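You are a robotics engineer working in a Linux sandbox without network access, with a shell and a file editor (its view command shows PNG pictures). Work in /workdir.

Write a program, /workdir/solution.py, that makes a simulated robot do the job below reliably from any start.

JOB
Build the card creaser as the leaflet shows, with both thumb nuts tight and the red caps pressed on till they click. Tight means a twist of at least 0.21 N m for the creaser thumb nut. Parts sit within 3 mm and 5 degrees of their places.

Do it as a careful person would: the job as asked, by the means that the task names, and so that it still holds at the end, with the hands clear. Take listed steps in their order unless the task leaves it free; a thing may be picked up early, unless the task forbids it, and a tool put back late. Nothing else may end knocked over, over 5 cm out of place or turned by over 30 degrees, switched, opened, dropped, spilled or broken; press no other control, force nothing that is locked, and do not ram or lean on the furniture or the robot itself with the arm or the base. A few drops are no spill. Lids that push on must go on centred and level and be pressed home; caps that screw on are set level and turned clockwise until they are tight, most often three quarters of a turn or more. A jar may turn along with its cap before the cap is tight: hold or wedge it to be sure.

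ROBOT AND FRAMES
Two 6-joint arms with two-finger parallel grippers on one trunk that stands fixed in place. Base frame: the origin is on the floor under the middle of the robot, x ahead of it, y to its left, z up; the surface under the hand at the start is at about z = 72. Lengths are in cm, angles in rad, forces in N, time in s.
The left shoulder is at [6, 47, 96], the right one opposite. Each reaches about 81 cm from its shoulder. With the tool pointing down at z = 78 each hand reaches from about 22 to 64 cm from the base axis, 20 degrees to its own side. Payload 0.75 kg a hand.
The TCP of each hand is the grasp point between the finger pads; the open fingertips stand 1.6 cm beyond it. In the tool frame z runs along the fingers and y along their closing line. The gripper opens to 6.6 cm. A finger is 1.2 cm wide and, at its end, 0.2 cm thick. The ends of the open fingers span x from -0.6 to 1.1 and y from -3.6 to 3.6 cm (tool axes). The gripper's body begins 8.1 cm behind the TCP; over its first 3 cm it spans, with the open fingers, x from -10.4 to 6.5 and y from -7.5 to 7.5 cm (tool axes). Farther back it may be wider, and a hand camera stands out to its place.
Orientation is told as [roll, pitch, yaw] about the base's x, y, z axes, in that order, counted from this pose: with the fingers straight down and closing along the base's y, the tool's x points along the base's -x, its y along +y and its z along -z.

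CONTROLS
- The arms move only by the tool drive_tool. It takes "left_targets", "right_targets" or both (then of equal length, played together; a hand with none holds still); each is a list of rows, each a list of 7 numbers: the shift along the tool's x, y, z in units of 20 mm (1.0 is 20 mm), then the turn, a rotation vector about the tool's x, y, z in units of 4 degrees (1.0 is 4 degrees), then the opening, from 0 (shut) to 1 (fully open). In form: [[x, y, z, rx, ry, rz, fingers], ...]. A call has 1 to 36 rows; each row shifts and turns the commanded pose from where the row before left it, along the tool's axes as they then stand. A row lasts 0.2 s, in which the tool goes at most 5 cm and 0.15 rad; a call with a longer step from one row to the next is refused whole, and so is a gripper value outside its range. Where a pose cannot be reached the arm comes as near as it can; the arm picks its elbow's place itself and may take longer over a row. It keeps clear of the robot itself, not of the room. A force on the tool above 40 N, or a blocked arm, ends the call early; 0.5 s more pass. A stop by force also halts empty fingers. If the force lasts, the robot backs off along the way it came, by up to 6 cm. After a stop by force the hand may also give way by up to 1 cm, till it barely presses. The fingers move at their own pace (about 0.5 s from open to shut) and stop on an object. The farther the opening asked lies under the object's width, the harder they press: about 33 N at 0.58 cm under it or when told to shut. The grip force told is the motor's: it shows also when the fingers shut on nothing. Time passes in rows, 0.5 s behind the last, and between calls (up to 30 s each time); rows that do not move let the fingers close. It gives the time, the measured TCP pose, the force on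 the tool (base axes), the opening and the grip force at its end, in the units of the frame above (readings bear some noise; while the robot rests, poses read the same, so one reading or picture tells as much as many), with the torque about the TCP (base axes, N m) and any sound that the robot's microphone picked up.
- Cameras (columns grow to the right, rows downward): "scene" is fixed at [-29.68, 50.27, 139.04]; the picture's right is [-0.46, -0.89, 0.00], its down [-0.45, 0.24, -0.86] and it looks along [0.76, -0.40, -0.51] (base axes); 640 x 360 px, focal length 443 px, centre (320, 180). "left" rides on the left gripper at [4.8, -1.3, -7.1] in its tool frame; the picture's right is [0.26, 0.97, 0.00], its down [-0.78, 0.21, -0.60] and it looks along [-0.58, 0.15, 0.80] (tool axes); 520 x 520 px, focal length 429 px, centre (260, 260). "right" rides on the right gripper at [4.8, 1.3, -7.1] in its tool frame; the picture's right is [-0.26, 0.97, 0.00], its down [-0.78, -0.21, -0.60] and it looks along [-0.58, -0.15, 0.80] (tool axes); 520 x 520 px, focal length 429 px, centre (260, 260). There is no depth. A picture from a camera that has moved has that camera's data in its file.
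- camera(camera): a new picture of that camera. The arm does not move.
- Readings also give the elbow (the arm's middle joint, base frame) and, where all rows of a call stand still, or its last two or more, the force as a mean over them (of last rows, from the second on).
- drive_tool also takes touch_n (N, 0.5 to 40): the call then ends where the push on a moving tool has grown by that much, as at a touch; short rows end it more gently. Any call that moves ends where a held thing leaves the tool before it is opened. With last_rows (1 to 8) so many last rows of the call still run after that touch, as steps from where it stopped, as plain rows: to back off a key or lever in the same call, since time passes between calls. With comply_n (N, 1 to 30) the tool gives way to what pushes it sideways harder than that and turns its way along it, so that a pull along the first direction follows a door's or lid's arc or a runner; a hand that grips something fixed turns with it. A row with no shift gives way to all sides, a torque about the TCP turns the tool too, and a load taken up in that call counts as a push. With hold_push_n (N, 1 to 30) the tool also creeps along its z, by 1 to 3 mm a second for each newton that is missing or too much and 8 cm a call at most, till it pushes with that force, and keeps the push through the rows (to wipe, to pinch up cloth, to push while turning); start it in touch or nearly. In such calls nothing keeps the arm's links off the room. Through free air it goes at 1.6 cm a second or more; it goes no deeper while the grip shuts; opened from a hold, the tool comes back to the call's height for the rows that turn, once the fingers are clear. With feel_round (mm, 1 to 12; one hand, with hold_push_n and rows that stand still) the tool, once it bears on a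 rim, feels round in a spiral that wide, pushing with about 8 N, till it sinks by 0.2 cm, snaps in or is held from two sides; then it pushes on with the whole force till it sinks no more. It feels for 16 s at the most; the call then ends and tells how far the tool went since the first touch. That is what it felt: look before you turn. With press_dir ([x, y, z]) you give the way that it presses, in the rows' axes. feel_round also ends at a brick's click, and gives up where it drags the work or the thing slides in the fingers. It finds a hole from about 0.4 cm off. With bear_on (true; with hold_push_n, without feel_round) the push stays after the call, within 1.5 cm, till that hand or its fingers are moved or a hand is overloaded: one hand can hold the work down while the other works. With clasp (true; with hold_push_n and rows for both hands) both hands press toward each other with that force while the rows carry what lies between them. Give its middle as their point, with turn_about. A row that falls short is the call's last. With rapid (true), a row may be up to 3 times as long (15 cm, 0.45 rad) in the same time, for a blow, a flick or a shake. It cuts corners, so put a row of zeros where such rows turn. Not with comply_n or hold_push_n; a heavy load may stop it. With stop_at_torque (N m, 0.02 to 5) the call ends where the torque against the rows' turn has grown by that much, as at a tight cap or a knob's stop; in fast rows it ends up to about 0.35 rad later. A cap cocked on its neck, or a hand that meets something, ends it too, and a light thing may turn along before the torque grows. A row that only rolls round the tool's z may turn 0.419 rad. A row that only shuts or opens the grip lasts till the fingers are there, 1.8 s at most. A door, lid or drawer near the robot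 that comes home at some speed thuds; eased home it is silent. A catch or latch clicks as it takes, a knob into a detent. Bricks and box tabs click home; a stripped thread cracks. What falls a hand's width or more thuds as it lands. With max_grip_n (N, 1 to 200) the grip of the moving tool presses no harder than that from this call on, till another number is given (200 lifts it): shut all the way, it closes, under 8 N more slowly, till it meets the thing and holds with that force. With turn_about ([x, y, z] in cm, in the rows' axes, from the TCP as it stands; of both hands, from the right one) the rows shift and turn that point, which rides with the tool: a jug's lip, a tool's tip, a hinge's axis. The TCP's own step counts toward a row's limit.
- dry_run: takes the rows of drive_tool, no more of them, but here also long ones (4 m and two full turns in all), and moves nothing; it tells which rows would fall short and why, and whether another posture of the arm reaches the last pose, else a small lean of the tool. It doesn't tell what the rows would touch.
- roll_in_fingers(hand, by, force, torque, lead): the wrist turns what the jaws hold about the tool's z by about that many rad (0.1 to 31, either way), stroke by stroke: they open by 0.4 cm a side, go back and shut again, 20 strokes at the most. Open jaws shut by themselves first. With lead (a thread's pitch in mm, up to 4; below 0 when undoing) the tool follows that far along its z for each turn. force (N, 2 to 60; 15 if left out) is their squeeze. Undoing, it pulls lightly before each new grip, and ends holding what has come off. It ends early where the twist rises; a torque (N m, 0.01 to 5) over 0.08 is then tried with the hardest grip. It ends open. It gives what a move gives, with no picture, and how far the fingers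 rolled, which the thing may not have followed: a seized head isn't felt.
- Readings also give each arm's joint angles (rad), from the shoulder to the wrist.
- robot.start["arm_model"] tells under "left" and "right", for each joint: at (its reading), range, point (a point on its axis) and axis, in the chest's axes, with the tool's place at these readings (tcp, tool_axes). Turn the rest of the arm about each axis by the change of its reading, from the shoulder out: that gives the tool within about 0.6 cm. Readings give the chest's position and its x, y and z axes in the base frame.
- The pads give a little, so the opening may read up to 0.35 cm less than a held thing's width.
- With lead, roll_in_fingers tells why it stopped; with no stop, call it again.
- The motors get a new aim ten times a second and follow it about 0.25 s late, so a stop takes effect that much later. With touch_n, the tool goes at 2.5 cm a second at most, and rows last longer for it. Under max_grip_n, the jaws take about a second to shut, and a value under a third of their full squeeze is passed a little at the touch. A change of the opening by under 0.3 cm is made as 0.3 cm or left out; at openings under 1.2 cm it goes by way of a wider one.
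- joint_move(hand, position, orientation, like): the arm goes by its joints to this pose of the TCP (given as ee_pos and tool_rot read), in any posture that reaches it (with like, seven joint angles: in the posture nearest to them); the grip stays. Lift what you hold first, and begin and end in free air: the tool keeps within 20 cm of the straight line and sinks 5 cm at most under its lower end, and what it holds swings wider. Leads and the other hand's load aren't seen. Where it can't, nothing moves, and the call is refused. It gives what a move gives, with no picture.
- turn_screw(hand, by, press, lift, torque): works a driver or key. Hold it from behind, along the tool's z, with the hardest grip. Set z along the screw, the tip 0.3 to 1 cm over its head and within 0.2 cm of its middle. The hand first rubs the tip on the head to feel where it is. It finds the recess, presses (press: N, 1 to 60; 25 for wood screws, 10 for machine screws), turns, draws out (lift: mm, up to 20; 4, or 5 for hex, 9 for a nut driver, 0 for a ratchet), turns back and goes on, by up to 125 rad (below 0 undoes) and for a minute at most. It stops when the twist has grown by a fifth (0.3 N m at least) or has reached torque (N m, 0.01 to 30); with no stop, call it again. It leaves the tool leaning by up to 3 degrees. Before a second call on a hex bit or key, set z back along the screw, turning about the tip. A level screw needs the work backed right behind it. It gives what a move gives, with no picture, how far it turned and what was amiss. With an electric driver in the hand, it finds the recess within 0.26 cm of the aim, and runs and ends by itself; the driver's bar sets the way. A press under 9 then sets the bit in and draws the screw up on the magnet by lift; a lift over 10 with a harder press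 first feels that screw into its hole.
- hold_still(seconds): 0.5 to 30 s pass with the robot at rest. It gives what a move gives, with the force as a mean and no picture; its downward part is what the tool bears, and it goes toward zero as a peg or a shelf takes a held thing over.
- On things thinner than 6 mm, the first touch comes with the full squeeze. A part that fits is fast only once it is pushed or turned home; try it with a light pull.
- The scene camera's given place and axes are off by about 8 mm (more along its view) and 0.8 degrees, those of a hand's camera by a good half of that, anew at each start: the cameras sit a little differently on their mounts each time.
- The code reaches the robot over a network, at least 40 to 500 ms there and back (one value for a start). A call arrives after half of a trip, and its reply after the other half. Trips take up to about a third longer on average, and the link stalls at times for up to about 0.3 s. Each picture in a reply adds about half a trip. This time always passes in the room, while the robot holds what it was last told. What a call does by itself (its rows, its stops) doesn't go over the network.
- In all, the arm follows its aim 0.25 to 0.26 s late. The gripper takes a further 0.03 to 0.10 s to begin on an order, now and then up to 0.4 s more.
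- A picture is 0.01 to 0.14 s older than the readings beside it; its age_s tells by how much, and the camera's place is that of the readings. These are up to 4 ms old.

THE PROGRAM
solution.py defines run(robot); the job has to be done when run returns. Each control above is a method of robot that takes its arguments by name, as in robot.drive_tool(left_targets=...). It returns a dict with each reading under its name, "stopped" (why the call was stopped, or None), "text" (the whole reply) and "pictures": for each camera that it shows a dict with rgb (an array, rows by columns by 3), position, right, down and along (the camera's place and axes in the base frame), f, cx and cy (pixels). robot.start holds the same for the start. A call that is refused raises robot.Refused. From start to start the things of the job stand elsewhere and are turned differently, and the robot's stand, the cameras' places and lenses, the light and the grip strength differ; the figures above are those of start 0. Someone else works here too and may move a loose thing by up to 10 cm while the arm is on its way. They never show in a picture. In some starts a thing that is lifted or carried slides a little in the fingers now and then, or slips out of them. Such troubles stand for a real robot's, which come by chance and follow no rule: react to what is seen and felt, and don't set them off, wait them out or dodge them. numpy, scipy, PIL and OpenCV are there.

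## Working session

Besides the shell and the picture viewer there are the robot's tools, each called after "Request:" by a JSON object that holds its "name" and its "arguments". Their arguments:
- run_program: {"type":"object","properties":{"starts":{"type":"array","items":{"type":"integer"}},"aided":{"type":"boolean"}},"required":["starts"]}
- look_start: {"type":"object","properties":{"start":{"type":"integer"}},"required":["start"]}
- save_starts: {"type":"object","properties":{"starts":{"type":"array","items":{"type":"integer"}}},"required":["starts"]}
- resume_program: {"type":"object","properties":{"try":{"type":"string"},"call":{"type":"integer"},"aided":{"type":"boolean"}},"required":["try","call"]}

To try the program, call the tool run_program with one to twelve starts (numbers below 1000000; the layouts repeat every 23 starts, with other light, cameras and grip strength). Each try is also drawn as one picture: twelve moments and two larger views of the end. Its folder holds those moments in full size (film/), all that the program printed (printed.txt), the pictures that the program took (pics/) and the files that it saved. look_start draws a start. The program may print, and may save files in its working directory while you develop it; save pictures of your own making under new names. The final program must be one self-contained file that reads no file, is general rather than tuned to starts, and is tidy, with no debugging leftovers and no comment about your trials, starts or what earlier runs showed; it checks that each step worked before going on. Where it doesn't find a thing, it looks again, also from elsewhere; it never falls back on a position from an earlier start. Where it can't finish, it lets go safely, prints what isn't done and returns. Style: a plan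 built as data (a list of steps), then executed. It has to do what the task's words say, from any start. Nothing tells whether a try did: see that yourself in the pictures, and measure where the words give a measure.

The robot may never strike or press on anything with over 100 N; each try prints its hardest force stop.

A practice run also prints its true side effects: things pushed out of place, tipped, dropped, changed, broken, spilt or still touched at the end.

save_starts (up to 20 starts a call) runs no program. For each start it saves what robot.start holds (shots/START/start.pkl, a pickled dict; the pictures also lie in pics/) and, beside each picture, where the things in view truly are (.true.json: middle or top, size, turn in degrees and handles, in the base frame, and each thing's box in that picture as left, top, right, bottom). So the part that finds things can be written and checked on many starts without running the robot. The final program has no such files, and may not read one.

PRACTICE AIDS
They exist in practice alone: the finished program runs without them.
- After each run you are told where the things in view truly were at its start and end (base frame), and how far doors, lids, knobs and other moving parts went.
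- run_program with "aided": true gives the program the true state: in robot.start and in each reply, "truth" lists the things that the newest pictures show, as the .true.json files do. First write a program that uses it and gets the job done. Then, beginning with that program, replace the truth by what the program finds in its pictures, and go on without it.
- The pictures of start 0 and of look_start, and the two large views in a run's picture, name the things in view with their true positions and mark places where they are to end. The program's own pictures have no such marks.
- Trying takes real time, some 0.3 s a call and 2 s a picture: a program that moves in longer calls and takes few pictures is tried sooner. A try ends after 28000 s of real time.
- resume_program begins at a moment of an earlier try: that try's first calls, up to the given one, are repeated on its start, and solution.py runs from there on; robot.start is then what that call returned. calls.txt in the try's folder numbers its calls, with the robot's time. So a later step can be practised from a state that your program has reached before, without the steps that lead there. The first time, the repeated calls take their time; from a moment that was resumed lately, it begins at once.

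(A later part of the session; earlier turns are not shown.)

```bash
cd /workdir && cat src/e_arm.py src/f_view.py
```

```text
# ---------------------------------------------------------------- driving an arm

ROW_SHIFT, ROW_TURN, CALL_ROWS = 2.0, np.radians(4), 36


def picture_pose(picture):
    axes = np.array([picture["right"], picture["down"], picture["along"]]).T
    return pose(picture["position"], Rotation.from_matrix(axes).as_matrix())


def between(start, end, count):
    """Evenly spaced poses on the straight way from start to end."""
    change, shares = difference(end, start), np.linspace(0, 1, count)[:, None]
    return pose(start[:3, 3] + shares * change[:3], turn(shares * change[3:]) @ start[:3, :3])


def steps_of(poses):
    """Shift and turn from each pose to the next, in the axes of the former."""
    steps = inverse(poses[:-1]) @ poses[1:]
    return steps[:, :3, 3], rotvec(steps[:, :3, :3])


class Arm:
    """One arm, worked in true joints: the motors' readings plus an offset that calibration finds.

    A soft joint stays behind its command by its sag, and by its play against the way it last moved;
    at rest it slowly creeps out of that play. Commands lead the wanted joints by as much.
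    """
    CREEP_SECONDS = 40
    FINE_JOINTS = [1, 3, 4]

    def __init__(self, robot, hand):
        self.robot, self.hand = robot, hand
        self.links = Links(robot.start["arm_model"][hand], robot.start["chest position"])
        self.offset, self.sag, self.lead = np.zeros((3, 6))
        self.reply, self.opening, self.touching = robot.start, OPEN_GAP, False
        self.held, self.in_hand = None, None
        self.wait(1.5)
        self.command = self.read
        self.given_mount = inverse(self.tool) @ picture_pose(robot.camera(camera=hand)["pictures"][hand])
        self.mount = self.given_mount

    def note(self, reply):
        self.lead = self.lead * np.exp((self.reply["clock"] - reply["clock"]) / self.CREEP_SECONDS)
        self.reply = reply
        self.read = self.links.from_readings(reply[self.hand + "_joint angles"], reply[self.hand + "_ee_pos"])
        self.gap = reply[self.hand + "_finger_gap"]
        self.force = np.array(reply[self.hand + "_contact_force"])

    @property
    def joints(self):
        return self.read + self.offset

    @property
    def tool(self):
        return self.links.tool(self.joints)

    @property
    def play(self):
        reach = norm((self.tool[:3, 3] - self.links.shoulder)[:2])
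        return np.array([3.0, 0.23 * reach, 6.0, 2.2, 2.6, 2.5]) * 1e-3

    @property
    def balls(self):
        """Balls round the gripper and what it holds."""
        balls = gripper_balls(round(max(self.gap, self.opening), 1))
        return balls if self.held is None else np.vstack([balls, part_balls(self.held.kind, self.in_hand)])

    def wait(self, seconds):
        self.note(self.robot.hold_still(seconds=seconds))

    def send(self, commands, **options):
        """Plays one row for each commanded posture; tells whether the call ran to its end."""
        shifts, turns = steps_of(self.links.tool(np.vstack([self.command, commands])))
        rows = np.c_[shifts / ROW_SHIFT, turns / ROW_TURN, np.full(len(shifts), np.clip(self.opening / OPEN_GAP, 0, 1))]
        self.note(self.robot.drive_tool(**{self.hand + "_targets": rows.tolist()}, **options))
        cut_short = bool(self.reply["stopped"]) or any("out of reach" in key for key in self.reply)
        self.command = self.read if cut_short else commands[-1]
        return not cut_short

    def follow(self, path, speed, **options):
        """Moves through postures, the first being the present one, easing in and out at up to speed cm a row."""
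        if not self.touching:
            self.sag = self.command - (path[0] - self.offset) - self.lead * self.play
        leads = np.array(list(itertools.accumulate(
            np.diff(path, axis=0), lambda lead, step: np.clip(lead + step / 1e-3, -1, 1), initial=self.lead)))
        commands = np.vstack([self.command, path - self.offset + self.sag + leads * self.play])
        shifts, turns = steps_of(self.links.tool(commands))
        way = np.r_[0, np.cumsum(np.maximum(np.linalg.norm(shifts, axis=1), 27 * np.linalg.norm(turns, axis=1)) + 1e-9)]
        count = int(1.6 * way[-1] / speed) + 2
        calls = -(-count // (CALL_ROWS - 1))
        ease = (1 - np.cos(np.linspace(0, np.pi, -(-count // calls) + 1))) / 2
        for call in range(calls):
            marks = (call + np.r_[ease[1:], 1]) / calls * way[-1]
            if not self.send(np.stack([np.interp(marks, way, column) for column in commands.T], 1), **options):
                self.lead = np.zeros(6)
                return False
        self.lead = leads[-1]
        return True

    def glide(self, goal, speed=0.8, **options):
        """Moves the tool straight to a pose. A turn too small to be made reliably is left out."""
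        start = self.tool
        if norm(difference(goal, start)[3:]) < 0.009:
            start = pose(start[:3, 3], goal[:3, :3])
        return self.follow(self.links.joints(between(start, goal, 25)), speed, **options)

    def nudge(self, position, speed=0.3):
        """A short move by the shoulder's lift and the wrist alone, which is steadier than one by all joints."""
        change = np.zeros(6)
        change[self.FINE_JOINTS] = np.linalg.solve(self.links.jacobian(self.joints)[:3, self.FINE_JOINTS], position - self.tool[:3, 3])
        return self.follow(np.linspace(self.joints, self.joints + change, 8), speed)

    def settle(self, goal, within=(0.08, 0.12), tries=4):
        """Brings the tool to a pose, to within so much sideways and up or down."""
        for _ in range(tries):
            miss = difference(goal, self.tool)
            if norm(miss[:2]) > 0.4 or abs(miss[2]) > 1 or norm(miss[3:]) > 0.025:
                self.glide(goal, 0.5)
            elif norm(miss[:2]) > within[0] or abs(miss[2]) > within[1]:
                self.nudge(goal[:3, 3])

    def set_fingers(self, opening):
        self.opening = opening
        self.send(np.tile(self.command, (2, 1)))

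    def look(self):
        self.wait(0.5)
        return View(self.robot.camera(camera=self.hand)["pictures"][self.hand], self)


# ---------------------------------------------------------------- pictures

class View:
    """A hand camera's picture, with the posture it was taken in."""

    def __init__(self, picture, arm):
        self.image = cv2.GaussianBlur(picture["rgb"].astype(np.float32), (0, 0), 0.6)
        self.focal, self.centre = picture["f"], np.array([picture["cx"], picture["cy"]]) - 0.5
        self.arm, self.gap, self.likenesses = arm, arm.gap, {}
        self.read = arm.links.joints(picture_pose(picture) @ inverse(arm.given_mount))
        self.refresh()

    def refresh(self):
        """Places the camera by the arm's present calibration and masks the fingers."""
        self.tool = self.arm.links.tool(self.read + self.arm.offset)
        self.camera = self.tool @ self.arm.mount
        covered = np.zeros(self.image.shape[:2], np.uint8)
        for side in (1, -1):
            corners = self.project(finger_corners(self.gap, side), self.arm.mount)
            cv2.fillConvexPoly(covered, cv2.convexHull(corners.astype(np.int32)), 1)
        self.clear = cv2.dilate(covered, np.ones((9, 9))) == 0

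    @property
    def eye(self):
        return self.camera[:3, 3]

    def project(self, points, camera=None):
        camera = self.camera if camera is None else camera
        seen = (points - camera[:3, 3]) @ camera[:3, :3]
        return seen[..., :2] / np.maximum(seen[..., 2:], 0.5) * self.focal + self.centre

    def ray(self, pixels):
        flat = (np.asarray(pixels, float) - self.centre) / self.focal
        return unit(np.concatenate([flat, np.ones_like(flat[..., :1])], -1) @ self.camera[:3, :3].T)

    def on_plane(self, pixels, z):
        rays = self.ray(pixels)
        return self.eye + rays * (z - self.eye[2]) / np.minimum(rays[..., 2:], -0.05)

    def inside(self, pixels, border=3):
        return ((pixels > border) & (pixels < np.array(self.clear.shape[::-1]) - 1 - border)).all(-1)

    def pick(self, array, pixels):
        columns, rows = np.moveaxis(np.clip(pixels + 0.5, 0, np.array(self.clear.shape[::-1]) - 1).astype(int), -1, 0)
        return array[rows, columns]

    def shows(self, points):
        pixels = self.project(points)
        return self.inside(pixels) & self.pick(self.clear, pixels) & ((points - self.eye) @ self.camera[:3, 2] > 1)

    def sees(self, points, others):
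        """Which of the points show in the picture and aren't hidden by other things."""
        seen = self.shows(points)
        for other in others:
            back = inverse(other.pose)
            own, eye = apply(back, points), apply(back, self.eye)
            if len(own) and other.shape.may_hide(own, eye):
                seen &= ~other.shape.hides(own, eye, skin=-0.03)
        return seen

    def likeness(self, kind):
        """For each pixel, how like the kind's colour it is, from 0 to 1."""
        if kind not in self.likenesses:
            colours = np.log(self.image / self.arm.grey + 0.05)
            tones = colours @ np.array([[1 / 3, 1, 0], [1 / 3, -1, 1], [1 / 3, 0, -1]], np.float32)
            apart = np.min([(((tones - middle) / spread) ** 2).sum(-1) for middle, spread in np.float32(kind.tones)], 0)
            self.likenesses[kind] = np.exp(-0.5 * apart).astype(np.float16)
        return self.likenesses[kind]

    def find_edges(self, points, tangents, reach, camera=None, slip=0):
        """Searches across projected edge points for the picture's edges, about reach pixels far.

        Gives the pixels, the ways searched, how far along these an edge lies, and its strength from 0 to 1.
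        """
        pixels = self.project(points, camera)
        along = unit(self.project(points + 0.01 * tangents, camera) - pixels)
        pixels, across = pixels + slip, along[:, ::-1] * (1, -1)
        ticks = np.arange(-int(2 * reach + 3), int(2 * reach + 3) + 1)
        line = (pixels[:, None] + ticks[:, None] * across[:, None]).astype(np.float32)
        colours = sum(cv2.remap(self.image, line + (side * along[:, None]).astype(np.float32), None, cv2.INTER_LINEAR,
                                borderMode=cv2.BORDER_REPLICATE) for side in (-1.5, 0, 1.5)) / 3
        slope = np.linalg.norm(colours[:, 2:] - colours[:, :-2], axis=2)
        before, here, after, ticks = slope[:, :-2], slope[:, 1:-1], slope[:, 2:], ticks[2:-2]
        faint = 4 + 0.22 * colours.mean((1, 2))[:, None]
        strength = np.where((here >= before) & (here > after) & (here > faint / 3), here / (here + faint), 0)
        best = np.arange(len(points)), (strength * np.exp(-0.5 * (ticks / reach) ** 2)).argmax(1)
        fine = 0.5 * (before - after)[best] / np.minimum((before - 2 * here + after)[best], -1e-6)
        return pixels, across, ticks[best[1]] + np.clip(fine, -1, 1), strength[best]

    def leverage(self, points, across):
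        """How far points move across their edges, in pixels, for each cm they shift."""
        seen = (points - self.eye) @ self.camera[:3, :3]
        inward = -(across * seen[:, :2]).sum(1) / seen[:, 2]
        return (np.c_[across, inward] * self.focal / seen[:, 2:]) @ self.camera[:3, :3].T


@dataclass
class Fit:
    """A pose fitted to pictures: the share of all edge points, and of those round holes, found there; and their number."""
    pose: np.ndarray
    support: float = 0.0
    hole: float = 0.0
    count: int = 0


def visible_edges(shape, place, view, others, spacing):
    eye = apply(inverse(place), view.eye)
    points, tangents, holes = shape.edges(eye, spacing * norm(eye) / view.focal)
    points, tangents = apply(place, points), tangents @ place[:3, :3].T
    seen = view.sees(points, others)
    return points[seen], tangents[seen], holes[seen]


def fit_edges(shape, start, views, reaches, leeway, others=(), spacing=4, slack=0.01, axes=np.eye(3)):
    """Moves a shape from a starting pose till its edges lie on those of the pictures.

    leeway tells how far it may be expected to shift along and turn about the axes, and slack by how many
    pixels each picture may be off as a whole; others are things that may hide the shape.
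    """
    place, slips = start, np.zeros((len(views), 2))
    turned = block_diag(axes, axes, np.eye(slips.size))
    stiffness = turned / np.square(np.r_[leeway, np.repeat(np.broadcast_to(slack, len(views)), 2)]) @ turned.T
    for reach in reaches:
        rows = []
        for view, slip, own in zip(views, slips, np.eye(len(views))):
            points, tangents, holes = visible_edges(shape, place, view, others, spacing)
            if len(points):
                _, across, offsets, strength = view.find_edges(points, tangents, reach, slip=slip)
                lever = view.leverage(points, across)
                rows.append(np.c_[lever, np.cross(points - place[:3, 3], lever), np.kron(own, across),
                                  offsets, strength, holes])
        if not rows:
            return Fit(start)
        rows = np.vstack(rows)
        jacobian, (offsets, strength, holes), change = rows[:, :-3], rows[:, -3:].T, np.zeros(len(stiffness))
        gone = np.r_[difference(place, start), slips.ravel()]
        for _ in range(3):
            misses = offsets - jacobian @ change
            weights = strength / (1 + (misses / reach) ** 2) ** 2 / max(reach, 1) ** 2
            change += np.linalg.solve(jacobian.T @ (jacobian * weights[:, None]) + stiffness,
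                                      jacobian.T @ (weights * misses) - stiffness @ (gone + change))
        place, slips = nudged(place, change), slips + change[6:].reshape(-1, 2)
    found = np.minimum(strength / 0.4, 1) * np.exp(-0.5 * ((offsets - jacobian @ change) / 0.8) ** 2)
    return Fit(place, float(found.mean()), float((found @ holes + 1.8) / (holes.sum() + 3)), len(found))
```

```bash
cd /workdir && cat src/g_calibrate.py src/h_find.py
```

```text
# ---------------------------------------------------------------- finding the base and calibrating on it

MAP_STEP = 0.5
BASE_MIDDLE = np.array([-1.62, 0, 0])


def base_guesses(view, yaws):
    """Poses at which a plate of the base's size is bluer than what lies on each side of it, the likeliest first."""
    ticks, guesses = np.arange(-30, 31) * MAP_STEP, []
    around = np.stack(np.broadcast_arrays(ticks[:, None], ticks, 0), -1)
    for z in PLATE_Z + np.array([0, -2.5, 2.5]):
        ground = np.stack(np.broadcast_arrays(np.arange(10, 85, MAP_STEP)[:, None], np.arange(-60, 60, MAP_STEP), z), -1)
        colours = np.log(view.pick(view.image, view.project(ground)) + 8)
        blueness, shown = colours[..., 2] - colours[..., 0], view.shows(ground)
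        if shown.sum() < 500:
            continue
        low, high = np.percentile(blueness[shown], (10, 90))
        blueness = (np.clip((blueness - low) / (high - low) * 3 - 1.5, -1, 1) * shown).astype(np.float32)
        for yaw in yaws:
            own = (around @ turn(yaw * Z))[..., :2]
            beyond = np.abs(own) - (5.56, 9.48)
            sides = [(way * own[..., k] > 0) & (np.abs(beyond[..., k] - 1.7) < 1.2) & (beyond[..., 1 - k] < 0)
                     for k in (0, 1) for way in (1, -1)]
            plate, *sides = [cv2.filter2D(blueness, -1, area / area.sum(), borderType=cv2.BORDER_CONSTANT)
                             for area in [beyond.max(-1) < 0, *sides]]
            match = 2 * plate - np.mean(sides, 0) - np.max(sides, 0)
            best = np.unravel_index(match.argmax(), match.shape)
            guesses.append((match[best], pose(ground[best] - turn(yaw * Z) @ BASE_MIDDLE, turn(yaw * Z))))
    return [place for _, place in sorted(guesses, key=lambda guess: -guess[0])]


def sight_base(view, guesses):
    """The base's pose as one picture and a still uncertain camera pose make it out, or None."""
    fits = []
    for lean, guess in itertools.product((0 * X, X, -X, Y, -Y), guesses):
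        fit = fit_edges(BASE, nudged(guess, np.r_[0, 0, 0, 0.07 * lean]), [view], (14, 12, 10, 8, 6, 4, 3, 2, 1.5, 1),
                        (3, 3, 3, 0.1, 0.1, 0.1), spacing=7)
        fits += [fit] * (fit.count > 100 and fit.support > 0.7)
        if fits and fits[-1].support > 0.88:
            break
    return max(fits, key=lambda fit: fit.support).pose if fits else None


def finger_edges(view):
    """Points and tangents, in the tool frame, of the fingers' outline in a picture."""
    found = []
    for side in (1, -1):
        corners = finger_corners(view.gap, side)
        hull = cv2.convexHull(view.project(corners, view.arm.mount).astype(np.float32), returnPoints=False).ravel()
        found += [segment(corners[i], corners[j], 0.2) for i, j in zip(hull, np.roll(hull, 1)) if min(i, j) < 4]
    points, tangents = np.vstack([edge[0] for edge in found]), np.vstack([edge[1] for edge in found])
    seen = view.inside(view.project(points, view.arm.mount))
    return points[seen], tangents[seen]


def calibrate(arms, sightings, base, finger_reaches=()):
    """Finds the joints' offsets, the cameras' mounts and the base's pose that explain all sightings of the base.

    A sighting is a view with the base's pose in its camera's frame. With finger_reaches the outline of the
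    fingers in these views ties each mount to its tool. Gives the base's pose and each sighting's miss in pixels.
    """
    marks = np.array([(x, y, 0) for x in (-7, 4) for y in (-9, 9)] + [(0, y, POST_TOP) for y in (POST_Y, -POST_Y)])
    usual = np.r_[20, 20, 1, np.tile([0.02, 0.02, 0.02, 0.07, 0.07, 0.07, 0.4, 0.4, 0.4, 0.007, 0.007, 0.007], 2)]
    level = pose((*base[:2, 3], PLATE_Z), turn(np.arctan2(base[1, 0], base[0, 0]) * Z))

    def unpack(x):
        own = dict(zip(arms, x[3:].reshape(2, 12)))
        return (nudged(level, np.r_[x[:2], 0, 0, 0, x[2]]),
                {arm: (own[arm][:6], nudged(arm.given_mount, own[arm][6:])) for arm in arms})

    def residuals(x, outlines):
        place, settings = unpack(x)
        misses = []
        for view, seen in sightings:
            offset, mount = settings[view.arm]
            misses.append((view.project(apply(place, marks), view.arm.links.tool(view.read + offset) @ mount)
                           - view.project(apply(seen, marks), pose())).ravel())
        for view, points, across, targets in outlines:
            misses.append(((view.project(points, settings[view.arm][1]) - targets) * across).sum(1))
        return np.concatenate([x / usual, *misses])

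    x = np.r_[0, 0, 0, np.ravel([np.r_[arm.offset, difference(arm.mount, arm.given_mount)] for arm in arms])]
    for reach in (None, *finger_reaches):
        outlines, weights = [], [np.ones(len(x) + 2 * len(marks) * len(sightings))]
        for view, _ in sightings if reach else ():
            points, tangents = finger_edges(view)
            pixels, across, offsets, strength = view.find_edges(points, tangents, reach, view.arm.mount)
            outlines.append((view, points, across, pixels + offsets[:, None] * across))
            weights.append(0.1 * strength)
        weights = np.concatenate(weights)
        scales = np.r_[np.full(len(x), 1e3), np.full(2 * len(marks) * len(sightings), 6 if reach else 300)]
        x = solve_robustly(lambda x: residuals(x, outlines), x, weights,
                           np.r_[scales, np.full(len(weights) - len(scales), reach or 1)], 2 if reach else 4)
        for arm, setting in unpack(x)[1].items():
            arm.offset, arm.mount = setting
    misses = residuals(x, [])[len(x):].reshape(len(sightings), -1)
    return unpack(x)[0], np.sqrt((misses ** 2).mean(1))


# ---------------------------------------------------------------- finding parts

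SURE, LIKELY = 0.72, 0.45


@dataclass(eq=False)
class Part:
    kind: Kind
    pose: np.ndarray
    score: float = 0.0

    @property
    def shape(self):
        return self.kind.shape

    @property
    def centre(self):
        return self.pose[:3, 3]

    @property
    def axis(self):
        return self.pose[:3, 2]


def rests(kind):
    """The ways in which a part may lie about: the heights at which its outline shows, and its rotations."""
    half, yaws = kind.shape.half, about(2, np.radians(np.arange(0, 180, 6)))
    if kind is GUIDE:
        return [(BOARD_Z + np.array([3.5, 6, 8.2]), yaws)]
    if kind is BRIDGE:
        return [([BOARD_Z + 2 * half[2]], yaws)]
    levels = np.array([0.2, 2 * half[2]] if kind is SLEEVE else [1.5 * half[2]])
    return [(BOARD_Z + levels, np.eye(3)[None]), ([TABLE_Z + 1.5 * half[0]], yaws[::2] @ about(1, np.pi / 2))]


def colour_map(kind, views, ground):
    """How like the kind's colour each point looks, with near and steep views counting most."""
    votes, weights = 0, 1e-5
    for view in views:
        sight = view.eye - ground
        weight = view.shows(ground) * sight[..., 2] ** 2 / (sight ** 2).sum(-1) ** 2
        votes, weights = votes + weight * view.pick(view.likeness(kind), view.project(ground)), weights + weight
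    return (votes / weights).astype(np.float32)


def colour_seeds(kind, views, low, high, count):
    """Poses between two corners at which the views agree on a patch of the part's colour and outline."""
    seeds, step = [], 0.4
    xs, ys = (np.arange(low[k] - 4, high[k] + 4, step) for k in (0, 1))
    grid = np.stack(np.broadcast_arrays(xs[:, None], ys, 0), -1)
    for levels, rotations in rests(kind):
        likeness, matches = np.mean([colour_map(kind, views, grid + z * Z) for z in levels], 0), []
        for rotation in rotations:
            size = int(norm(kind.shape.half) / step) + 4
            patch = np.zeros((2 * size + 1,) * 2, np.uint8)
            corners = (kind.shape.corners @ rotation.T)[:, 1::-1] / step * 0.9 + size
            cv2.fillConvexPoly(patch, cv2.convexHull(np.round(corners).astype(np.int32)), 1)
            rim = cv2.dilate(patch, np.ones((7, 7))) - cv2.dilate(patch, np.ones((3, 3)))
            matches.append(cv2.filter2D(likeness, -1, patch / patch.sum() - rim / rim.sum(), borderType=cv2.BORDER_CONSTANT))
        match, best = np.max(matches, 0), np.argmax(matches, 0)
        peaks = (match >= cv2.dilate(match, np.ones((7, 7)))) & (match > 0.08)
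        peaks &= ((grid[..., :2] > low) & (grid[..., :2] < high)).all(-1)
        for cell in sorted(zip(*np.nonzero(peaks)), key=lambda cell: -match[cell])[:count]:
            seeds.append(pose(grid[cell] + np.mean(levels) * Z, rotations[best[cell]]))
    return seeds


def best_views(views, point, count):
    """The nearest and steepest views of a point, from sides as different as can be."""
    views, chosen = [view for view in views if view.shows(point)], []
    while views and len(chosen) < count:
        def worth(view):
            sight = view.eye - point
            apart = min([angle(sight, other.eye - point) for other in chosen] + [0.6])
            return (0.2 + apart) * (0.3 + unit(sight)[2]) / norm(sight) * view.shows(point + circle(0, 1.5, 1)[0]).mean()
        chosen.append(max(views, key=worth))
        views.remove(chosen[-1])
    return chosen


def stand_on(ground, shape, rotation, point):
    """The pose in which a shape, let down over a point, first meets the table or one of the ground's blocks."""
    corners = shape.corners @ rotation.T
    corners = np.vstack([corners, *((corners + np.roll(corners[::-1], k, 0)) / 2 for k in range(2))]) + (*point[:2], 0)
    return pose((*point[:2], (floor_under(ground, corners) - corners[:, 2]).max()), rotation)


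def floor_under(ground, points):
    heights = np.full(points.shape[:-1], TABLE_Z)
    for thing in ground:
        own = apply(inverse(thing.pose), points)
        for low, high in thing.shape.blocks:
            over = ((own[..., :2] > low[:2]) & (own[..., :2] < high[:2])).all(-1)
            heights = np.where(over, np.maximum(heights, thing.pose[2, 3] + high[2]), heights)
    return heights


def ways_to_lie(kind, seed, ground):
    """Starting poses for a fit: as the seed has it, leaning from a step in the ground, and each of these upside down."""
    centre, half = seed[:3, 3], kind.shape.half
    around = circle(np.zeros(3), half.max(), half.max() / 3)[0]
    downhill = -(floor_under(ground, centre + around) - TABLE_Z) @ around
    starts = [stand_on(ground, kind.shape, seed[:3, :3], centre)]
    if norm(downhill) > 0.1 and kind is not SLEEVE:
        upright = seed[:3, :3] if kind is BRIDGE else np.eye(3)
        for lean in {BRIDGE: (0.15, 0.35), WHEEL: (0.45,)}.get(kind, (0.6, 1.0)):
            tilted = turn(np.cross(Z, unit(downhill)) * lean) @ upright
            starts.append(pose((*centre[:2], BOARD_Z + 0.3), tilted))
    return starts if kind.reversible else starts + [start @ pose(rotation=about(0, np.pi)) for start in starts]


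def colour_match(kind, place, views, others):
    """How much of what the views show at the part's top has its colour."""
    if not kind.tones:
        return 1.0
    points, likeness = apply(place, 0.8 * kind.shape.corners), []
    points = points[points[:, 2] > points[:, 2].max() - 0.3 * np.ptp(points[:, 2])]
    for view in views:
        likeness += list(view.pick(view.likeness(kind), view.project(points[view.sees(points, others)])))
    return float(np.mean(likeness)) if likeness else 0.0


def fit_part(kind, starts, views, others, slack=2):
    """The part that fits the views best from one of the starting poses; its score is about 1 when all agrees."""
    parts = []
    for start in starts:
        fit = fit_edges(kind.shape, start, views, (12, 9, 6, 4, 3, 2, 1.5, 1), (1, 1, 0.3, 0.3, 0.3, 0.3), others, slack=slack)
        edges = fit.support + 0.25 * (fit.hole - 0.6)
        parts.append(Part(kind, fit.pose, edges * min(1, colour_match(kind, fit.pose, views, others) / 0.4)))
    return max(parts, key=lambda part: part.score)


def find_parts(kind, views, low, high, ground, others, count):
    """Up to count parts of a kind between two corners, apart from the things already known; the surest first."""
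    def apart(place, things):
        return all(thing.shape.distance(apply(inverse(thing.pose), place[:3, 3])) > 0.2 for thing in things)

    solid, parts, doubtful = [thing for thing in others if thing.shape is not BOARD], [], []
    trials = [ways_to_lie(kind, seed, ground) for seed in colour_seeds(kind, views, low, high, count + 10)]
    for shifts in ([0 * X], 0.7 * np.array([X, -X, Y, -Y])):
        for starts in trials:
            if len(parts) < count and apart(starts[0], parts):
                part = fit_part(kind, [shifted(start, shift) for start in starts for shift in shifts],
                                best_views(views, starts[0][:3, 3], 3), others + parts)
                lowest, highest = (stand_on(under, kind.shape, part.pose[:3, :3], part.centre)[2, 3] for under in ([], ground))
                astray = max(lowest - part.centre[2], part.centre[2] - highest, 0.6) - 0.6
                part.score *= np.exp(-0.5 * (astray / 0.3) ** 2) * apart(part.pose, solid + parts)
                (parts if part.score > SURE else doubtful).append(part)
    for part in sorted(doubtful, key=lambda part: -part.score):
        parts += [part] * (len(parts) < count and part.score > LIKELY and apart(part.pose, parts))
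    return sorted(parts, key=lambda part: -part.score)


def find_rack(views, low, high, others):
    """The pose of the rack that holds the axles and the guide, found by the guide's colour; or None."""
    fits = []
    for seed in colour_seeds(GUIDE, views, low, high, 3):
        guide = pose((*seed[:2, 3], RACK_TOP + GUIDE_IN_RACK[2]), seed[:3, :3])
        guide = fit_part(GUIDE, [spun(guide, by) for by in (0, 0.5, -0.5)], best_views(views, guide[:3, 3], 3), others).pose
        for by in (0, np.pi):
            rotation = about(2, np.arctan2(guide[1, 0], guide[0, 0]) + by)
            start = pose((*(guide[:3, 3] - rotation @ GUIDE_IN_RACK)[:2], RACK_TOP), rotation)
            fits.append(fit_edges(FULL_RACK, start, best_views(views, start[:3, 3], 4), (14, 12, 9, 6, 4, 3, 2, 1.5, 1),
                                  (1, 1, 0.2, 0.01, 0.01, 0.2), others, 6, slack=2))
    best = max(fits, key=lambda fit: fit.support, default=Fit(None))
    return best.pose if best.support > 0.5 else None
```

```bash
cd /workdir && cat src/i_plan.py src/m_bench.py
```

```text
# ---------------------------------------------------------------- planning grips

FINGER_TIP = np.array([0.337, 0, 1.6])
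TILTS = np.radians(np.arange(-140, 141, 10))
DEPTHS = (1.0, 0.7, 0.5, 0.35, 0.2, 0.1)
HOVER = 4.5
FLIP = pose(rotation=about(0, np.pi))


@dataclass
class Seat:
    """Where a part is to end. It goes on from above: at first touch it is entry cm higher than at the end."""
    pose: np.ndarray
    entry: float


def open_gap(kind, play=1.8):
    return round(min(kind.width + play, OPEN_GAP), 1)


def backed(tools, by):
    """Tool poses drawn back along their fingers."""
    return shifted(tools, -np.asarray(by)[..., None] * tools[..., :3, 2])


@functools.cache
def grips(kind):
    """Tool poses in a part's frame, with the fingertips just at a hold, and what speaks against each."""
    poses = np.array([pose((x, 0, z), facing(0, tilt)) @ pose(-FINGER_TIP) for x, z in kind.holds for tilt in TILTS])
    costs = np.add.outer(0.3 * np.arange(len(kind.holds)), 0.3 * (TILTS < -0.1)).ravel()
    balls = gripper_balls(open_gap(kind))
    body = balls[balls[:, 2] < -7]
    room = np.array([(kind.shape.distance(apply(backed(grip, -1), body[:, :3])) - body[:, 3]).min() for grip in poses])
    return poses[room > 0.3], costs[room > 0.3]


def posture_cost(links, *stations):
    """How awkward it is for an arm to pass through these poses; the first is the one that it works at."""
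    lean, roll = np.arccos(np.clip(-stations[0][..., 2, 2], -1, 1)), np.abs(stations[0][..., 2, 1])
    strain = np.max([links.strain(links.joints(tools)) for tools in stations], 0)
    return np.where((lean < 1.15) & (roll < 0.65), strain + lean ** 2 + 3 * roll ** 2, np.inf)


def room_cost(room):
    return np.where(room > 0.12, 3 * np.maximum(0.8 - room, 0) ** 2, np.inf)


@dataclass
class Pick:
    """A way to take a part: the tool's pose, the opening to come with, and which of the kind's grips results.

    frame is the part's pose, spun or flipped to suit that grip.
    """
    cost: float
    tool: np.ndarray
    frame: np.ndarray
    gap: float
    grip: int


def picks_at(links, kind, place, things, play, skew):
    """The best pick for each grip, with so much play between the open fingers and the hand turned by skew."""
    poses, costs = grips(kind)
    holds = (poses @ pose(FINGER_TIP))[:, :3, 3]
    poses = pose(holds, turn(skew)) @ pose(-holds) @ poses
    frames = np.concatenate([spun(place @ side, kind.spins) for side in (pose(), FLIP)[:1 + kind.reversible]])
    tools = frames @ poses[:, None]
    cost = posture_cost(links, backed(tools, -0.5), shifted(tools, 4 * Z)) + costs[:, None]
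    gap = open_gap(kind, play + 3 * norm(skew))
    balls, left = gripper_balls(gap), np.isfinite(cost)
    for depth in DEPTHS:
        pads = [(backed(poses, -depth) @ pose(FINGER_TIP + (0, side * (kind.width / 2 - 0.25), -0.1)))[:, :3, 3] for side in (1, -1)]
        fits = left & (np.max([kind.shape.distance(pad) for pad in pads], 0) < -0.04)[:, None]
        fits[fits] = clearance(backed(tools[fits], -depth), balls[balls[:, 2] > 0], things, 1) > 0.12
        tools[fits], left = backed(tools[fits], -depth), left & ~fits
        cost[fits] += 3 * max(0.5 - depth, 0) ** 2
    cost[left] = np.inf
    for back in (0, HOVER / 2, HOVER):
        left = np.isfinite(cost)
        cost[left] += room_cost(clearance(backed(tools[left], back), balls[balls[:, 2] <= (2 if back else 0)], things, 1))
    extra = 0.5 * (1.8 - play) + 4 * norm(skew)
    return [Pick(cost[grip, k] + extra, tools[grip, k], frames[k], gap, grip) for grip, k in enumerate(cost.argmin(1))
            if np.isfinite(cost[grip, k])]


def pick_options(links, kind, place, things, thorough=True):
    """The ways to take a part from a place; narrow openings and skewed grips come in only where no easy way is."""
    skews = [way * by * X for way in (1, -1) for by in (0.2, 0.4)]
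    if kind is BRIDGE:
        skews = [(roll, 0, way * by) for way in (1, -1) for by in (0.2, 0.4, 0.6) for roll in (0, 0.12, -0.12)]
    picks = []
    for tier in [[(1.8, 0 * X)], [(0.9, 0 * X)], [(0.9, skew) for skew in skews]][:3 if thorough else 1]:
        if min([pick.cost for pick in picks], default=np.inf) > 1.8:
            picks += [pick for play, skew in tier for pick in picks_at(links, kind, place, things, play, np.array(skew))]
    return picks


def seat_options(links, kind, seat, poses, things):
    """For each grip, the cost of the best way to bring a part to its seat, that tool pose, and how far over it to let go."""
    tools = spun(seat.pose, kind.spins) @ poses[:, None]
    cost = posture_cost(links, tools, shifted(tools, (seat.entry + 2.5) * Z))
    balls, drop = gripper_balls(open_gap(kind, 0.8)), np.zeros(cost.shape)
    heights = np.linspace(seat.entry + 2, 0, int(seat.entry) + 3)
    going = np.isfinite(cost)
    for height, above in zip(heights, np.r_[np.inf, heights]):
        room = np.full(cost.shape, np.inf)
        room[going] = clearance(shifted(tools[going], height * Z), balls, things, 1)
        stopped = room < 0.12
        drop[stopped], going = above, going & ~stopped
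        cost[going] += room_cost(room[going]) / len(heights) * 3
    may_drop = seat.entry - kind.height if kind in (WHEEL, RING, SLEEVE) else 0
    cost = np.where(drop <= max(may_drop, 0), cost + 0.5 * drop, np.inf)
    best = np.arange(len(poses)), cost.argmin(1)
    return cost[best], tools[best], drop[best]


# ---------------------------------------------------------------- looking about

AIM_PIXEL = np.array([0.0, -0.13, 1.0])
CALIBRATION_LOOKS = ((0, -25, 36), (0, 15, 24), (60, 25, 26), (110, -10, 30), (20, 35, 24), (-60, 25, 26),
                     (-110, -10, 26), (-20, -30, 22))
BACKDROP = Shape(blocks=[((26, -90, -3), (60, 90, 30)), ((12, 48, -3), (60, 90, 30))])
WORK_AREA = np.array([(-17, -47), (23, 47)])
ANYTHING = Shape(blocks=[((10, -90, 0), (100, 90, 86))])


class Bench:
    """The two arms, and what they know of the things before them."""

    def __init__(self, robot):
        self.arms = {hand: Arm(robot, hand) for hand in HANDS}
        self.fixed, self.parts, self.creaser = [Thing(ANYTHING, pose())], [], None
        self.base, self.sightings, self.parked = None, [], set()

    def things(self, *but):
        return [thing for thing in self.fixed + self.parts if thing not in but]

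    @property
    def ground(self):
        return [self.fixed[0], Thing(BASE, self.creaser.pose)]

    def travel(self, arm, goal, speed=3.0):
        """Takes an arm to a posture through free air, with the other one out of its way."""
        for other in self.arms.values():
            if other is not arm:
                self.park(other)
        self.parked.discard(arm)
        self.swing(arm, goal, speed)

    def swing(self, arm, goal, speed):
        path = free_path(arm.links, arm.joints, goal, arm.balls, self.things(arm.held))
        if path is None or not arm.follow(path, speed):
            raise Setback(f"the {arm.hand} arm found no free way")

    def park(self, arm):
        if arm not in self.parked:
            side = np.sign(arm.links.shoulder[1])
            self.swing(arm, arm.links.joints(pose(arm.links.shoulder + (23, -3 * side, 8), facing(-0.2 * side, 0))), 3.5)
            self.parked.add(arm)

    def viewpoint(self, arm, target, swing, tilt, distance):
        """The posture, as near as can be to the wanted one, whose camera has the target in the picture's clear part.

        swing is the heading counted from the way that the arm reaches.
        """
        swings, tilts, distances = (a.ravel() for a in np.meshgrid(
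            swing + np.radians(np.arange(-90, 91, 15)), np.radians(np.arange(-40, 41, 10)), distance * np.array([1, 1.2, 1.45])))
        reach = target - arm.links.shoulder
        rotations = facing(np.arctan2(reach[1], reach[0]) + swings, tilts)
        aim = arm.mount[:3, 3] + distances[:, None] * (arm.mount[:3, :3] @ unit(AIM_PIXEL))
        tools = pose(target - (rotations @ aim[..., None])[..., 0], rotations)
        joints = arm.links.joints(tools)
        cost = 0.3 * arm.links.strain(joints) + (swings - swing) ** 2 + 3 * (tilts - tilt) ** 2 + 3 * np.log(distances / distance)
        for k in np.argsort(cost)[:np.isfinite(cost).sum()]:
            if clearance(tools[k:k + 1], arm.balls, self.things(arm.held))[0] > 2.5:
                return joints[k]
        raise Setback(f"the {arm.hand} arm can't get a look at {np.round(target)}")

    def look_at(self, arm, target, swing, tilt, distance):
        self.travel(arm, self.viewpoint(arm, np.asarray(target, float), np.radians(swing), np.radians(tilt), distance))
        return arm.look()

    def sight(self, view):
        """Adds a picture to the calibration if it shows the base."""
        if self.base is None:
            guesses = base_guesses(view, np.radians(np.arange(0, 360, 10)))[:6]
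        else:
            yaw = np.arctan2(self.base[1, 0], self.base[0, 0])
            guesses = [self.base, *base_guesses(view, yaw + np.array([-0.1, 0, 0.1]))[:2]]
        seen = sight_base(view, guesses)
        if seen is not None:
            self.sightings.append((view, inverse(view.camera) @ seen))
            self.recalibrate(seen if self.base is None else self.base)

    def recalibrate(self, base, finger_reaches=()):
        self.base, misses = calibrate(list(self.arms.values()), self.sightings, base, finger_reaches)
        if misses.max() > 3 and len(misses) > 4:
            del self.sightings[misses.argmax()]
            self.recalibrate(self.base, finger_reaches)

    def survey(self):
        """Finds the base, calibrates each arm on it and takes pictures of all of the board."""
        views = []
        for hand in ("right", "left"):
            arm = self.arms[hand]
            side = np.sign(arm.links.shoulder[1])
            for x, y in itertools.product((43, 55, 32), (0, 18, -12, 35)):
                if self.base is None:
                    self.sight(self.look_at(arm, (x, side * y, PLATE_Z), 0, -20, 42))
            if self.base is None:
                continue
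            for look in CALIBRATION_LOOKS:
                views.append(self.look_at(arm, apply(self.base, BASE_MIDDLE + 2 * Z), *look))
                self.sight(views[-1])
            for x, y, swing in ((-7, 14, 0), (12, 12, 0), (12, 34, 0), (-7, 36, 0)):
                views.append(self.look_at(arm, apply(self.base, np.array([x, side * y, -1.6])), swing, -20, 36))
        self.recalibrate(self.base, (10, 7, 5, 3, 2, 1.5))
        plate = apply(self.base, face_points((-6, -8, 0), (2, 8, 0), 1))
        for view in views:
            view.refresh()
        for arm in self.arms.values():
            arm.grey = np.median(np.vstack([view.pick(view.image, view.project(plate))[view.shows(plate)]
                                            for view in views if view.arm is arm]), 0)
        return views

    def take_stock(self, views):
        low, high = self.base[:2, 3] + WORK_AREA
        self.creaser = Thing(BASE, self.base)
        self.fixed = [Thing(BOARD, self.base), self.creaser]
        rack = find_rack(views, low, high, self.fixed)
        self.fixed += [Thing(RACK, rack), Thing(BACKDROP, self.base)]
        self.parts = [Part(AXLE, rack @ pose(place)) for place in AXLES_IN_RACK] + [Part(GUIDE, rack @ pose(GUIDE_IN_RACK))]
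        for kind in LOOSE_KINDS:
            self.parts += find_parts(kind, views, low, high, self.ground, self.things(), kind.count)
```

```bash
cd /workdir && cat src/n_handle.py src/p_build.py dev/hooks.py dev/x5.py build.py tv.py tr.sh
```

```text
# ---------------------------------------------------------------- taking parts

FINE = (6, 4, 3, 2, 1.5, 1, 1)


class Handler(Bench):
    """Takes parts up and puts them down."""

    def choose(self, kind, seat, parts):
        """The easiest way to take one of the parts so that it can go to the seat: cost, arm, part and pick."""
        options = []
        for arm in self.arms.values():
            onward = seat_options(arm.links, kind, seat, backed(grips(kind)[0], -0.6), self.things(*parts))[0]
            for part in parts:
                options += [(pick.cost + onward[pick.grip], arm, part, pick)
                            for pick in pick_options(arm.links, kind, part.pose, self.things(part))]
        return min(options, key=lambda option: option[0], default=(np.inf, None, None, None))

    def examine(self, part, views, slack):
        found = fit_part(part.kind, [part.pose], views, self.things(part), slack)
        trace("examine", part.kind.name, found.score, difference(found.pose, part.pose), shape=part.shape, pose=found.pose, start=part.pose)  #DEV
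        part.pose, part.score = found.pose, found.score
        if part.score < LIKELY:
            raise Setback(f"the {part.kind.name} isn't where it was")

    def take(self, arm, part, pick):
        """Comes down on a part, looking as it goes; grips it and lifts it."""
        part.pose, arm.opening = pick.frame, pick.gap
        reach, hold = part.centre - arm.links.shoulder, apply(inverse(pick.frame) @ pick.tool, FINGER_TIP)
        swing = np.arctan2(reach[0] * pick.tool[0, 1] + reach[1] * pick.tool[1, 1], reach[0] * pick.tool[1, 1] - reach[1] * pick.tool[0, 1])

        def aim():
            return shifted(pick.tool, apply(part.pose, hold) - apply(pick.frame, hold))

        views = [self.look_at(arm, part.centre, -np.degrees(swing), 0, 21)]
        self.examine(part, views, 0.01)
        self.travel(arm, arm.links.joints(backed(aim(), HOVER)), 2.0)
        views.append(arm.look())
        self.examine(part, views, (3, 0.01))
        arm.glide(backed(aim(), 0.7))
        arm.settle(aim(), (0.12, 0.1))
        trace("at pick", difference(arm.tool, aim()), arm.force)  #DEV
        arm.held, arm.in_hand = part, inverse(arm.tool) @ part.pose
        arm.set_fingers(0)
        trace("gripped", arm.gap, arm.reply[arm.hand + "_finger_force"], difference(arm.tool, aim()))  #DEV
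        arm.glide(shifted(arm.tool, 4 * Z), 0.6)
        self.measure_held(arm, arm.look())

    def measure_held(self, arm, view):
        start = view.tool @ arm.in_hand
        fit = fit_edges(arm.held.shape, start, [view], (14, 10, 8) + FINE, (0.3, 0.1, 0.3, 0.04, 0.15, 0.04), axes=view.tool[:3, :3])
        trace("held", arm.gap, fit.support, fit.count, difference(inverse(view.tool) @ fit.pose, arm.in_hand), shape=arm.held.shape, pose=fit.pose, start=start)  #DEV
        arm.in_hand, arm.held.pose = inverse(view.tool) @ fit.pose, fit.pose
        if abs(arm.gap - arm.held.kind.width + 0.1) > 0.4:
            raise Setback(f"the {arm.held.kind.name} isn't held as it should be")

    def seat_tool(self, arm, seat):
        cost, tools, drop = seat_options(arm.links, arm.held.kind, seat, inverse(arm.in_hand)[None], self.things(arm.held))
        trace("seat", cost[0], drop[0], np.degrees(angle(tools[0][:3, 2], -Z)))  #DEV
        if not np.isfinite(cost[0]):
            raise Setback(f"the {arm.held.kind.name} can't go in as it is held")
        return tools[0], drop[0]

    def let_go(self, arm, rise):
        part, arm.held = arm.held, None
        part.pose = arm.tool @ arm.in_hand
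        arm.set_fingers(open_gap(part.kind, 0.8))
        arm.touching = False
        arm.glide(shifted(arm.tool, rise * Z), 1.2)


# ---------------------------------------------------------------- fitting parts

AXLE_MIDDLE, LAYER = 3.9, 1.4
AXLE_TOP = AXLE_MIDDLE + AXLE.height / 2
SEARCH = [0 * X] * 2 + [radius * turn(2.4 * k * Z) @ X for k, radius in enumerate(np.linspace(0.08, 0.25, 10))]


@dataclass
class Step:
    """A part, its place in the base's frame, and the height at which its foot meets its hole, axle or post."""
    name: str
    kind: Kind
    place: np.ndarray
    meets: float

    def seat(self, base):
        return Seat(base @ self.place, self.meets + self.kind.height / 2 - self.place[2, 3])


class Builder(Handler):
    def sight_creaser(self, arm, view):
        """The creaser's pose as this arm makes it out from here."""
        fit = fit_edges(self.creaser.shape, self.creaser.pose, [view], (10, 8) + FINE, (0.2, 0.2, 0.06, 0.003, 0.003, 0.01),
                        self.things(self.creaser, self.fixed[0]))
        trace("creaser", fit.support, fit.count, difference(fit.pose, self.creaser.pose), shape=self.creaser.shape, pose=fit.pose)  #DEV
        return fit.pose

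    def line_up(self, arm, step):
        """Looks at the held part and the creaser; gives the tool's pose with the part in its place."""
        view = arm.look()
        self.measure_held(arm, view)
        place, held = step.seat(self.sight_creaser(arm, view)).pose, arm.held.pose
        if step.kind.shape.turned:
            place = pose(place[:3, 3], turn_onto(held[:3, 2], place[:3, 2]) @ held[:3, :3])
        elif place[:3, 0] @ held[:3, 0] < 0:
            place = spun(place, np.pi)
        return place @ inverse(arm.in_hand)

    def enter(self, arm, step):
        """Starts the held part on its hole, axle or post with light pushes; gives the tool's pose with the part home."""
        entry = step.seat(self.creaser.pose).entry
        for k, offset in enumerate(SEARCH):
            if k % 3 == 0:
                home = self.line_up(arm, step)
            aim = shifted(home, offset + entry * Z)
            if k == 0:
                arm.glide(shifted(aim, 0.8 * Z))
            arm.settle(shifted(aim, 0.3 * Z), (0.07, 0.17))
            above = difference(arm.tool, aim)[:3]  #DEV
            arm.touching = True
            arm.nudge(aim[:3, 3] - 0.7 * Z, 0.2)
            trace("push", k, above, difference(arm.tool, shifted(home, entry * Z)), arm.force)  #DEV
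            if arm.tool[2, 3] < aim[2, 3] - 0.35:
                return home
            arm.nudge(aim[:3, 3] + 0.5 * Z)
            arm.touching = False
        raise Setback(f"the {step.kind.name} didn't go on")

    def lower(self, arm, home, drop):
        goal = shifted(home, (*(arm.tool - home)[:2, 3] / 2, drop + 0.25 * bool(drop) - 0.1))
        arm.glide(goal, 0.6)
        trace("lowered", difference(arm.tool, goal), arm.force)  #DEV

    def check(self, arm, step, part):
        view = arm.look()
        base = self.sight_creaser(arm, view)
        fit = fit_edges(part.shape, base @ step.place, [view], (8,) + FINE, (0.1, 0.1, 0.3, 0.03, 0.03, 0.03), [Thing(self.creaser.shape, base)])
        trace("check", fit.support, fit.count, difference(fit.pose, base @ step.place), shape=part.shape, pose=fit.pose)  #DEV

    def carry_out(self, step):
        seat = step.seat(self.creaser.pose)
        cost, arm, part, pick = self.choose(step.kind, seat, [part for part in self.parts if part.kind is step.kind])
        trace("==", step.name, cost, arm and arm.hand, pick and np.degrees(angle(pick.tool[:3, 2], -Z)))  #DEV
        if not np.isfinite(cost):
            raise Setback(f"no {step.kind.name} can be taken so that it can go in")
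        self.take(arm, part, pick)
        tool, drop = self.seat_tool(arm, seat)
        self.travel(arm, arm.links.joints(shifted(tool, (seat.entry + 2.5) * Z)), 2.5)
        home = self.enter(arm, step)
        self.lower(arm, home, drop)
        self.let_go(arm, home[2, 3] + max(seat.entry + 2.5, 6) - arm.tool[2, 3])
        part.pose = seat.pose
        self.check(arm, step, part)
        self.parts.remove(part)
        self.creaser.shape = self.creaser.shape.joined(part.shape, step.place)


def leaflet():
    """The steps of the job, in the leaflet's order."""
    sides, across = (("left", 1), ("right", -1)), turn(np.pi / 2 * Z)
    steps = [Step(f"{name} axle", AXLE, pose((0, side * AXLE_Y, AXLE_MIDDLE)), 0) for name, side in sides]
    for layer in range(5):
        steps += [Step(f"{kind.name} of layer {layer + 1}", kind, pose((0, side * (-1) ** layer * AXLE_Y, (layer + 0.5) * LAYER)), AXLE_TOP)
                  for kind, side in ((RING, -1), (WHEEL, 1))]
    steps += [Step(f"{name} sleeve", SLEEVE, pose((0, side * POST_Y, SLEEVE.height / 2)), POST_TOP) for name, side in sides]
    steps += [Step("bridge", BRIDGE, pose((0, 0, 7.6), across), POST_TOP)]
    return steps
import pickle as _pickle, time as _time, sys as _sys, io as _io, base64 as _b64, traceback as _tb
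np.set_printoptions(precision=2, suppress=True, linewidth=250)
SAVED, FIRST_CALL, ROBOT = None, 0, None
def _strip(r):
    r = dict(r)
    if 'pictures' in r:
        r['pictures'] = {h: {k: v for k, v in p.items() if k != 'rgb'} for h, p in r['pictures'].items()}
    return r
class Logged:
    def __init__(s, robot):
        global ROBOT
        ROBOT = s
        s._r = robot; s.start = robot.start; s.Refused = robot.Refused; s.log = [('start', {}, _strip(robot.start))]; s.notes = []; s.lines = []; s.clock = 0
    def __getattr__(s, name):
        if name.startswith('_'): raise AttributeError(name)
        def call(**k):
            try: r = getattr(s._r, name)(**k)
            except s.Refused as e:
                s.log.append((name, k, {'refused': str(e)})); raise
            s.log.append((name, k, _strip(r))); s.clock = r.get('clock', s.clock)
            if r.get('stopped') or any('sound' in key or 'reach' in key for key in r):
                trace('!', name, r.get('stopped'), [(key, r[key]) for key in r if 'sound' in key or 'reach' in key])
            return r
        return call
    def remark(s, *a): s.notes.append((len(s.log) - 1, *a))
    def save(s):
        _pickle.dump((s.log, s.notes), open('log.pkl', 'wb')); open('trace.txt', 'w').write('\n'.join(s.lines) + '\n')
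def trace(*a, **k):
    ROBOT.lines.append(f'{FIRST_CALL + len(ROBOT.log) - 1} {ROBOT.clock:.0f}s ' + ' '.join(f'{x:.2f}' if isinstance(x, float) else str(x) for x in a))
    if k: ROBOT.remark(a[0], _dumps(k))
def _dumps(thing):
    names = {id(v): n for n, v in globals().items() if isinstance(v, (Kind, Shape)) or (callable(v) and getattr(v, '__module__', None) == Arm.__module__)}
    names[id(ROBOT)] = 'ROBOT'
    class P(_pickle.Pickler):
        def persistent_id(s, o):
            if isinstance(o, View): return 'None'
            return names.get(id(o))
    f = _io.BytesIO(); P(f).dump(thing); return f.getvalue()
def checkpoint(bench, name):
    open(f'ck_{name}_{FIRST_CALL + len(ROBOT.log) - 1}.pkl', 'wb').write(_dumps(bench))
def restore():
    class U(_pickle.Unpickler):
        def persistent_load(s, n): return globals().get(n)
    bench = U(_io.BytesIO(_b64.b64decode(SAVED))).load()
    bench.sightings = []
    return bench
def run(robot):
    robot = Logged(robot)
    try:
        if SAVED: b = restore()
        else:
            b = Builder(robot); b.take_stock(b.survey()); b.done = 0
        for k, step in list(enumerate(leaflet()))[b.done:STOP]:
            checkpoint(b, k)
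            b.carry_out(step); b.done = k + 1
        checkpoint(b, b.done)
    except Setback as e:
        print('setback at', b.done, e); trace('setback', e)
    except Exception:
        _tb.print_exc(limit=-3)
    finally:
        robot.save()
STOP = 99
"""python3 build.py            -> lib.py
python3 build.py final       -> clean solution.py
python3 build.py dev a b [ck=RUN:NAME] [set:X=1] -> solution.py with hooks + dev/a.py ... and an embedded checkpoint"""
import sys,glob,base64,re
src=''.join(open(f).read() for f in sorted(glob.glob('/workdir/src/*.py')))
open('/workdir/lib.py','w').write(src+'\n\ndef trace(*a,**k): pass\ndef checkpoint(*a): pass\n')
args=sys.argv[1:]
if args==['final']:
    open('/workdir/solution.py','w').write(''.join(l for l in src.splitlines(True) if not l.rstrip().endswith('#DEV')))
elif args:
    extra='\n\n'+open('/workdir/dev/hooks.py').read()
    for a in args:
        if a.startswith('ck='):
            run,name=a[3:].split(':');f=glob.glob(f'/workdir/runs/{run}*/ck_{name}_*.pkl')[0]
            extra+=f'\nSAVED = {base64.b64encode(open(f,"rb").read())!r}\nFIRST_CALL = {int(f.split("_")[-1][:-4])}\n';print(f)
        elif a.startswith('set:'): extra+='\n'+a[4:]+'\n'
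        elif a!='dev': extra+='\n\n'+open(f'/workdir/dev/{a}.py').read()
    open('/workdir/solution.py','w').write(src+extra)
"""offline viewing of traced fits: python3 tv.py RUN call[:zoom] ..."""
from lib import *
import lib,io,sys
from dv import *
def loads(b):
    class U(pickle.Unpickler):
        def persistent_load(s,n): return getattr(lib,n,None)
    return U(io.BytesIO(b)).load()
def bench_of(run,name='*'):
    return loads(open(sorted(glob.glob(rundir(run)+f'/ck_{name}_*.pkl'))[0],'rb').read())
def first_call(run):
    return int(open(rundir(run)+'/calls.txt').read().split('\n')[-2].split()[0])-len(load(run)[0])+1
def view_at(run,i,b):
    L,_=load(run)
    while L[i][0]!='camera': i-=1
    h=L[i][1]['camera'];j=i
    while h+'_finger_gap' not in L[j][2]: j-=1
    b.arms[h].gap=L[j][2][h+'_finger_gap']
    v=View(with_rgb(run,i,L[i][2])['pictures'][h],b.arms[h]);v.truth=L[i][2].get('truth');return v
def notes(run): return [(i,t,loads(k)) for i,t,k in [n for n in load(run)[1] if len(n)==3 and isinstance(n[2],bytes)]]
if __name__=='__main__':
    run=sys.argv[1];b=bench_of(run);N=notes(run);ims=[];off=first_call(run);lab=[]
    for a in sys.argv[2:]:
        i=int(a.split(':')[0])-off;v=view_at(run,i,b);im=canvas(v);z=float(a.split(':')[1]) if ':' in a else 1
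        items=[(k['shape'],k['pose']) for j,t,k in N if j==i and 'shape' in k]
        im=overlay(v,items,z)
        if z>1:
            c=(v.project(items[0][1][:3,3]) if items else v.centre)*z;c=np.clip(c,260,520*z-260).astype(int);im=im[c[1]-260:c[1]+260,c[0]-260:c[0]+260]
        ims.append(im);lab.append(a)
    mont(ims,min(3,len(ims)),'v/a.png',1,lab)
#!/bin/bash
# compact trace
sed -E 's/np.float64//g; s/\[ +/[/g; s/ +\]/]/g; s/ +/ /g; s/-0\. /0 /g; s/-0\.\]/0]/g; s/0\. /0 /g; s/0\.\]/0]/g; s/([ \[-])0\.([0-9])/\1.\2/g' "$@"
```

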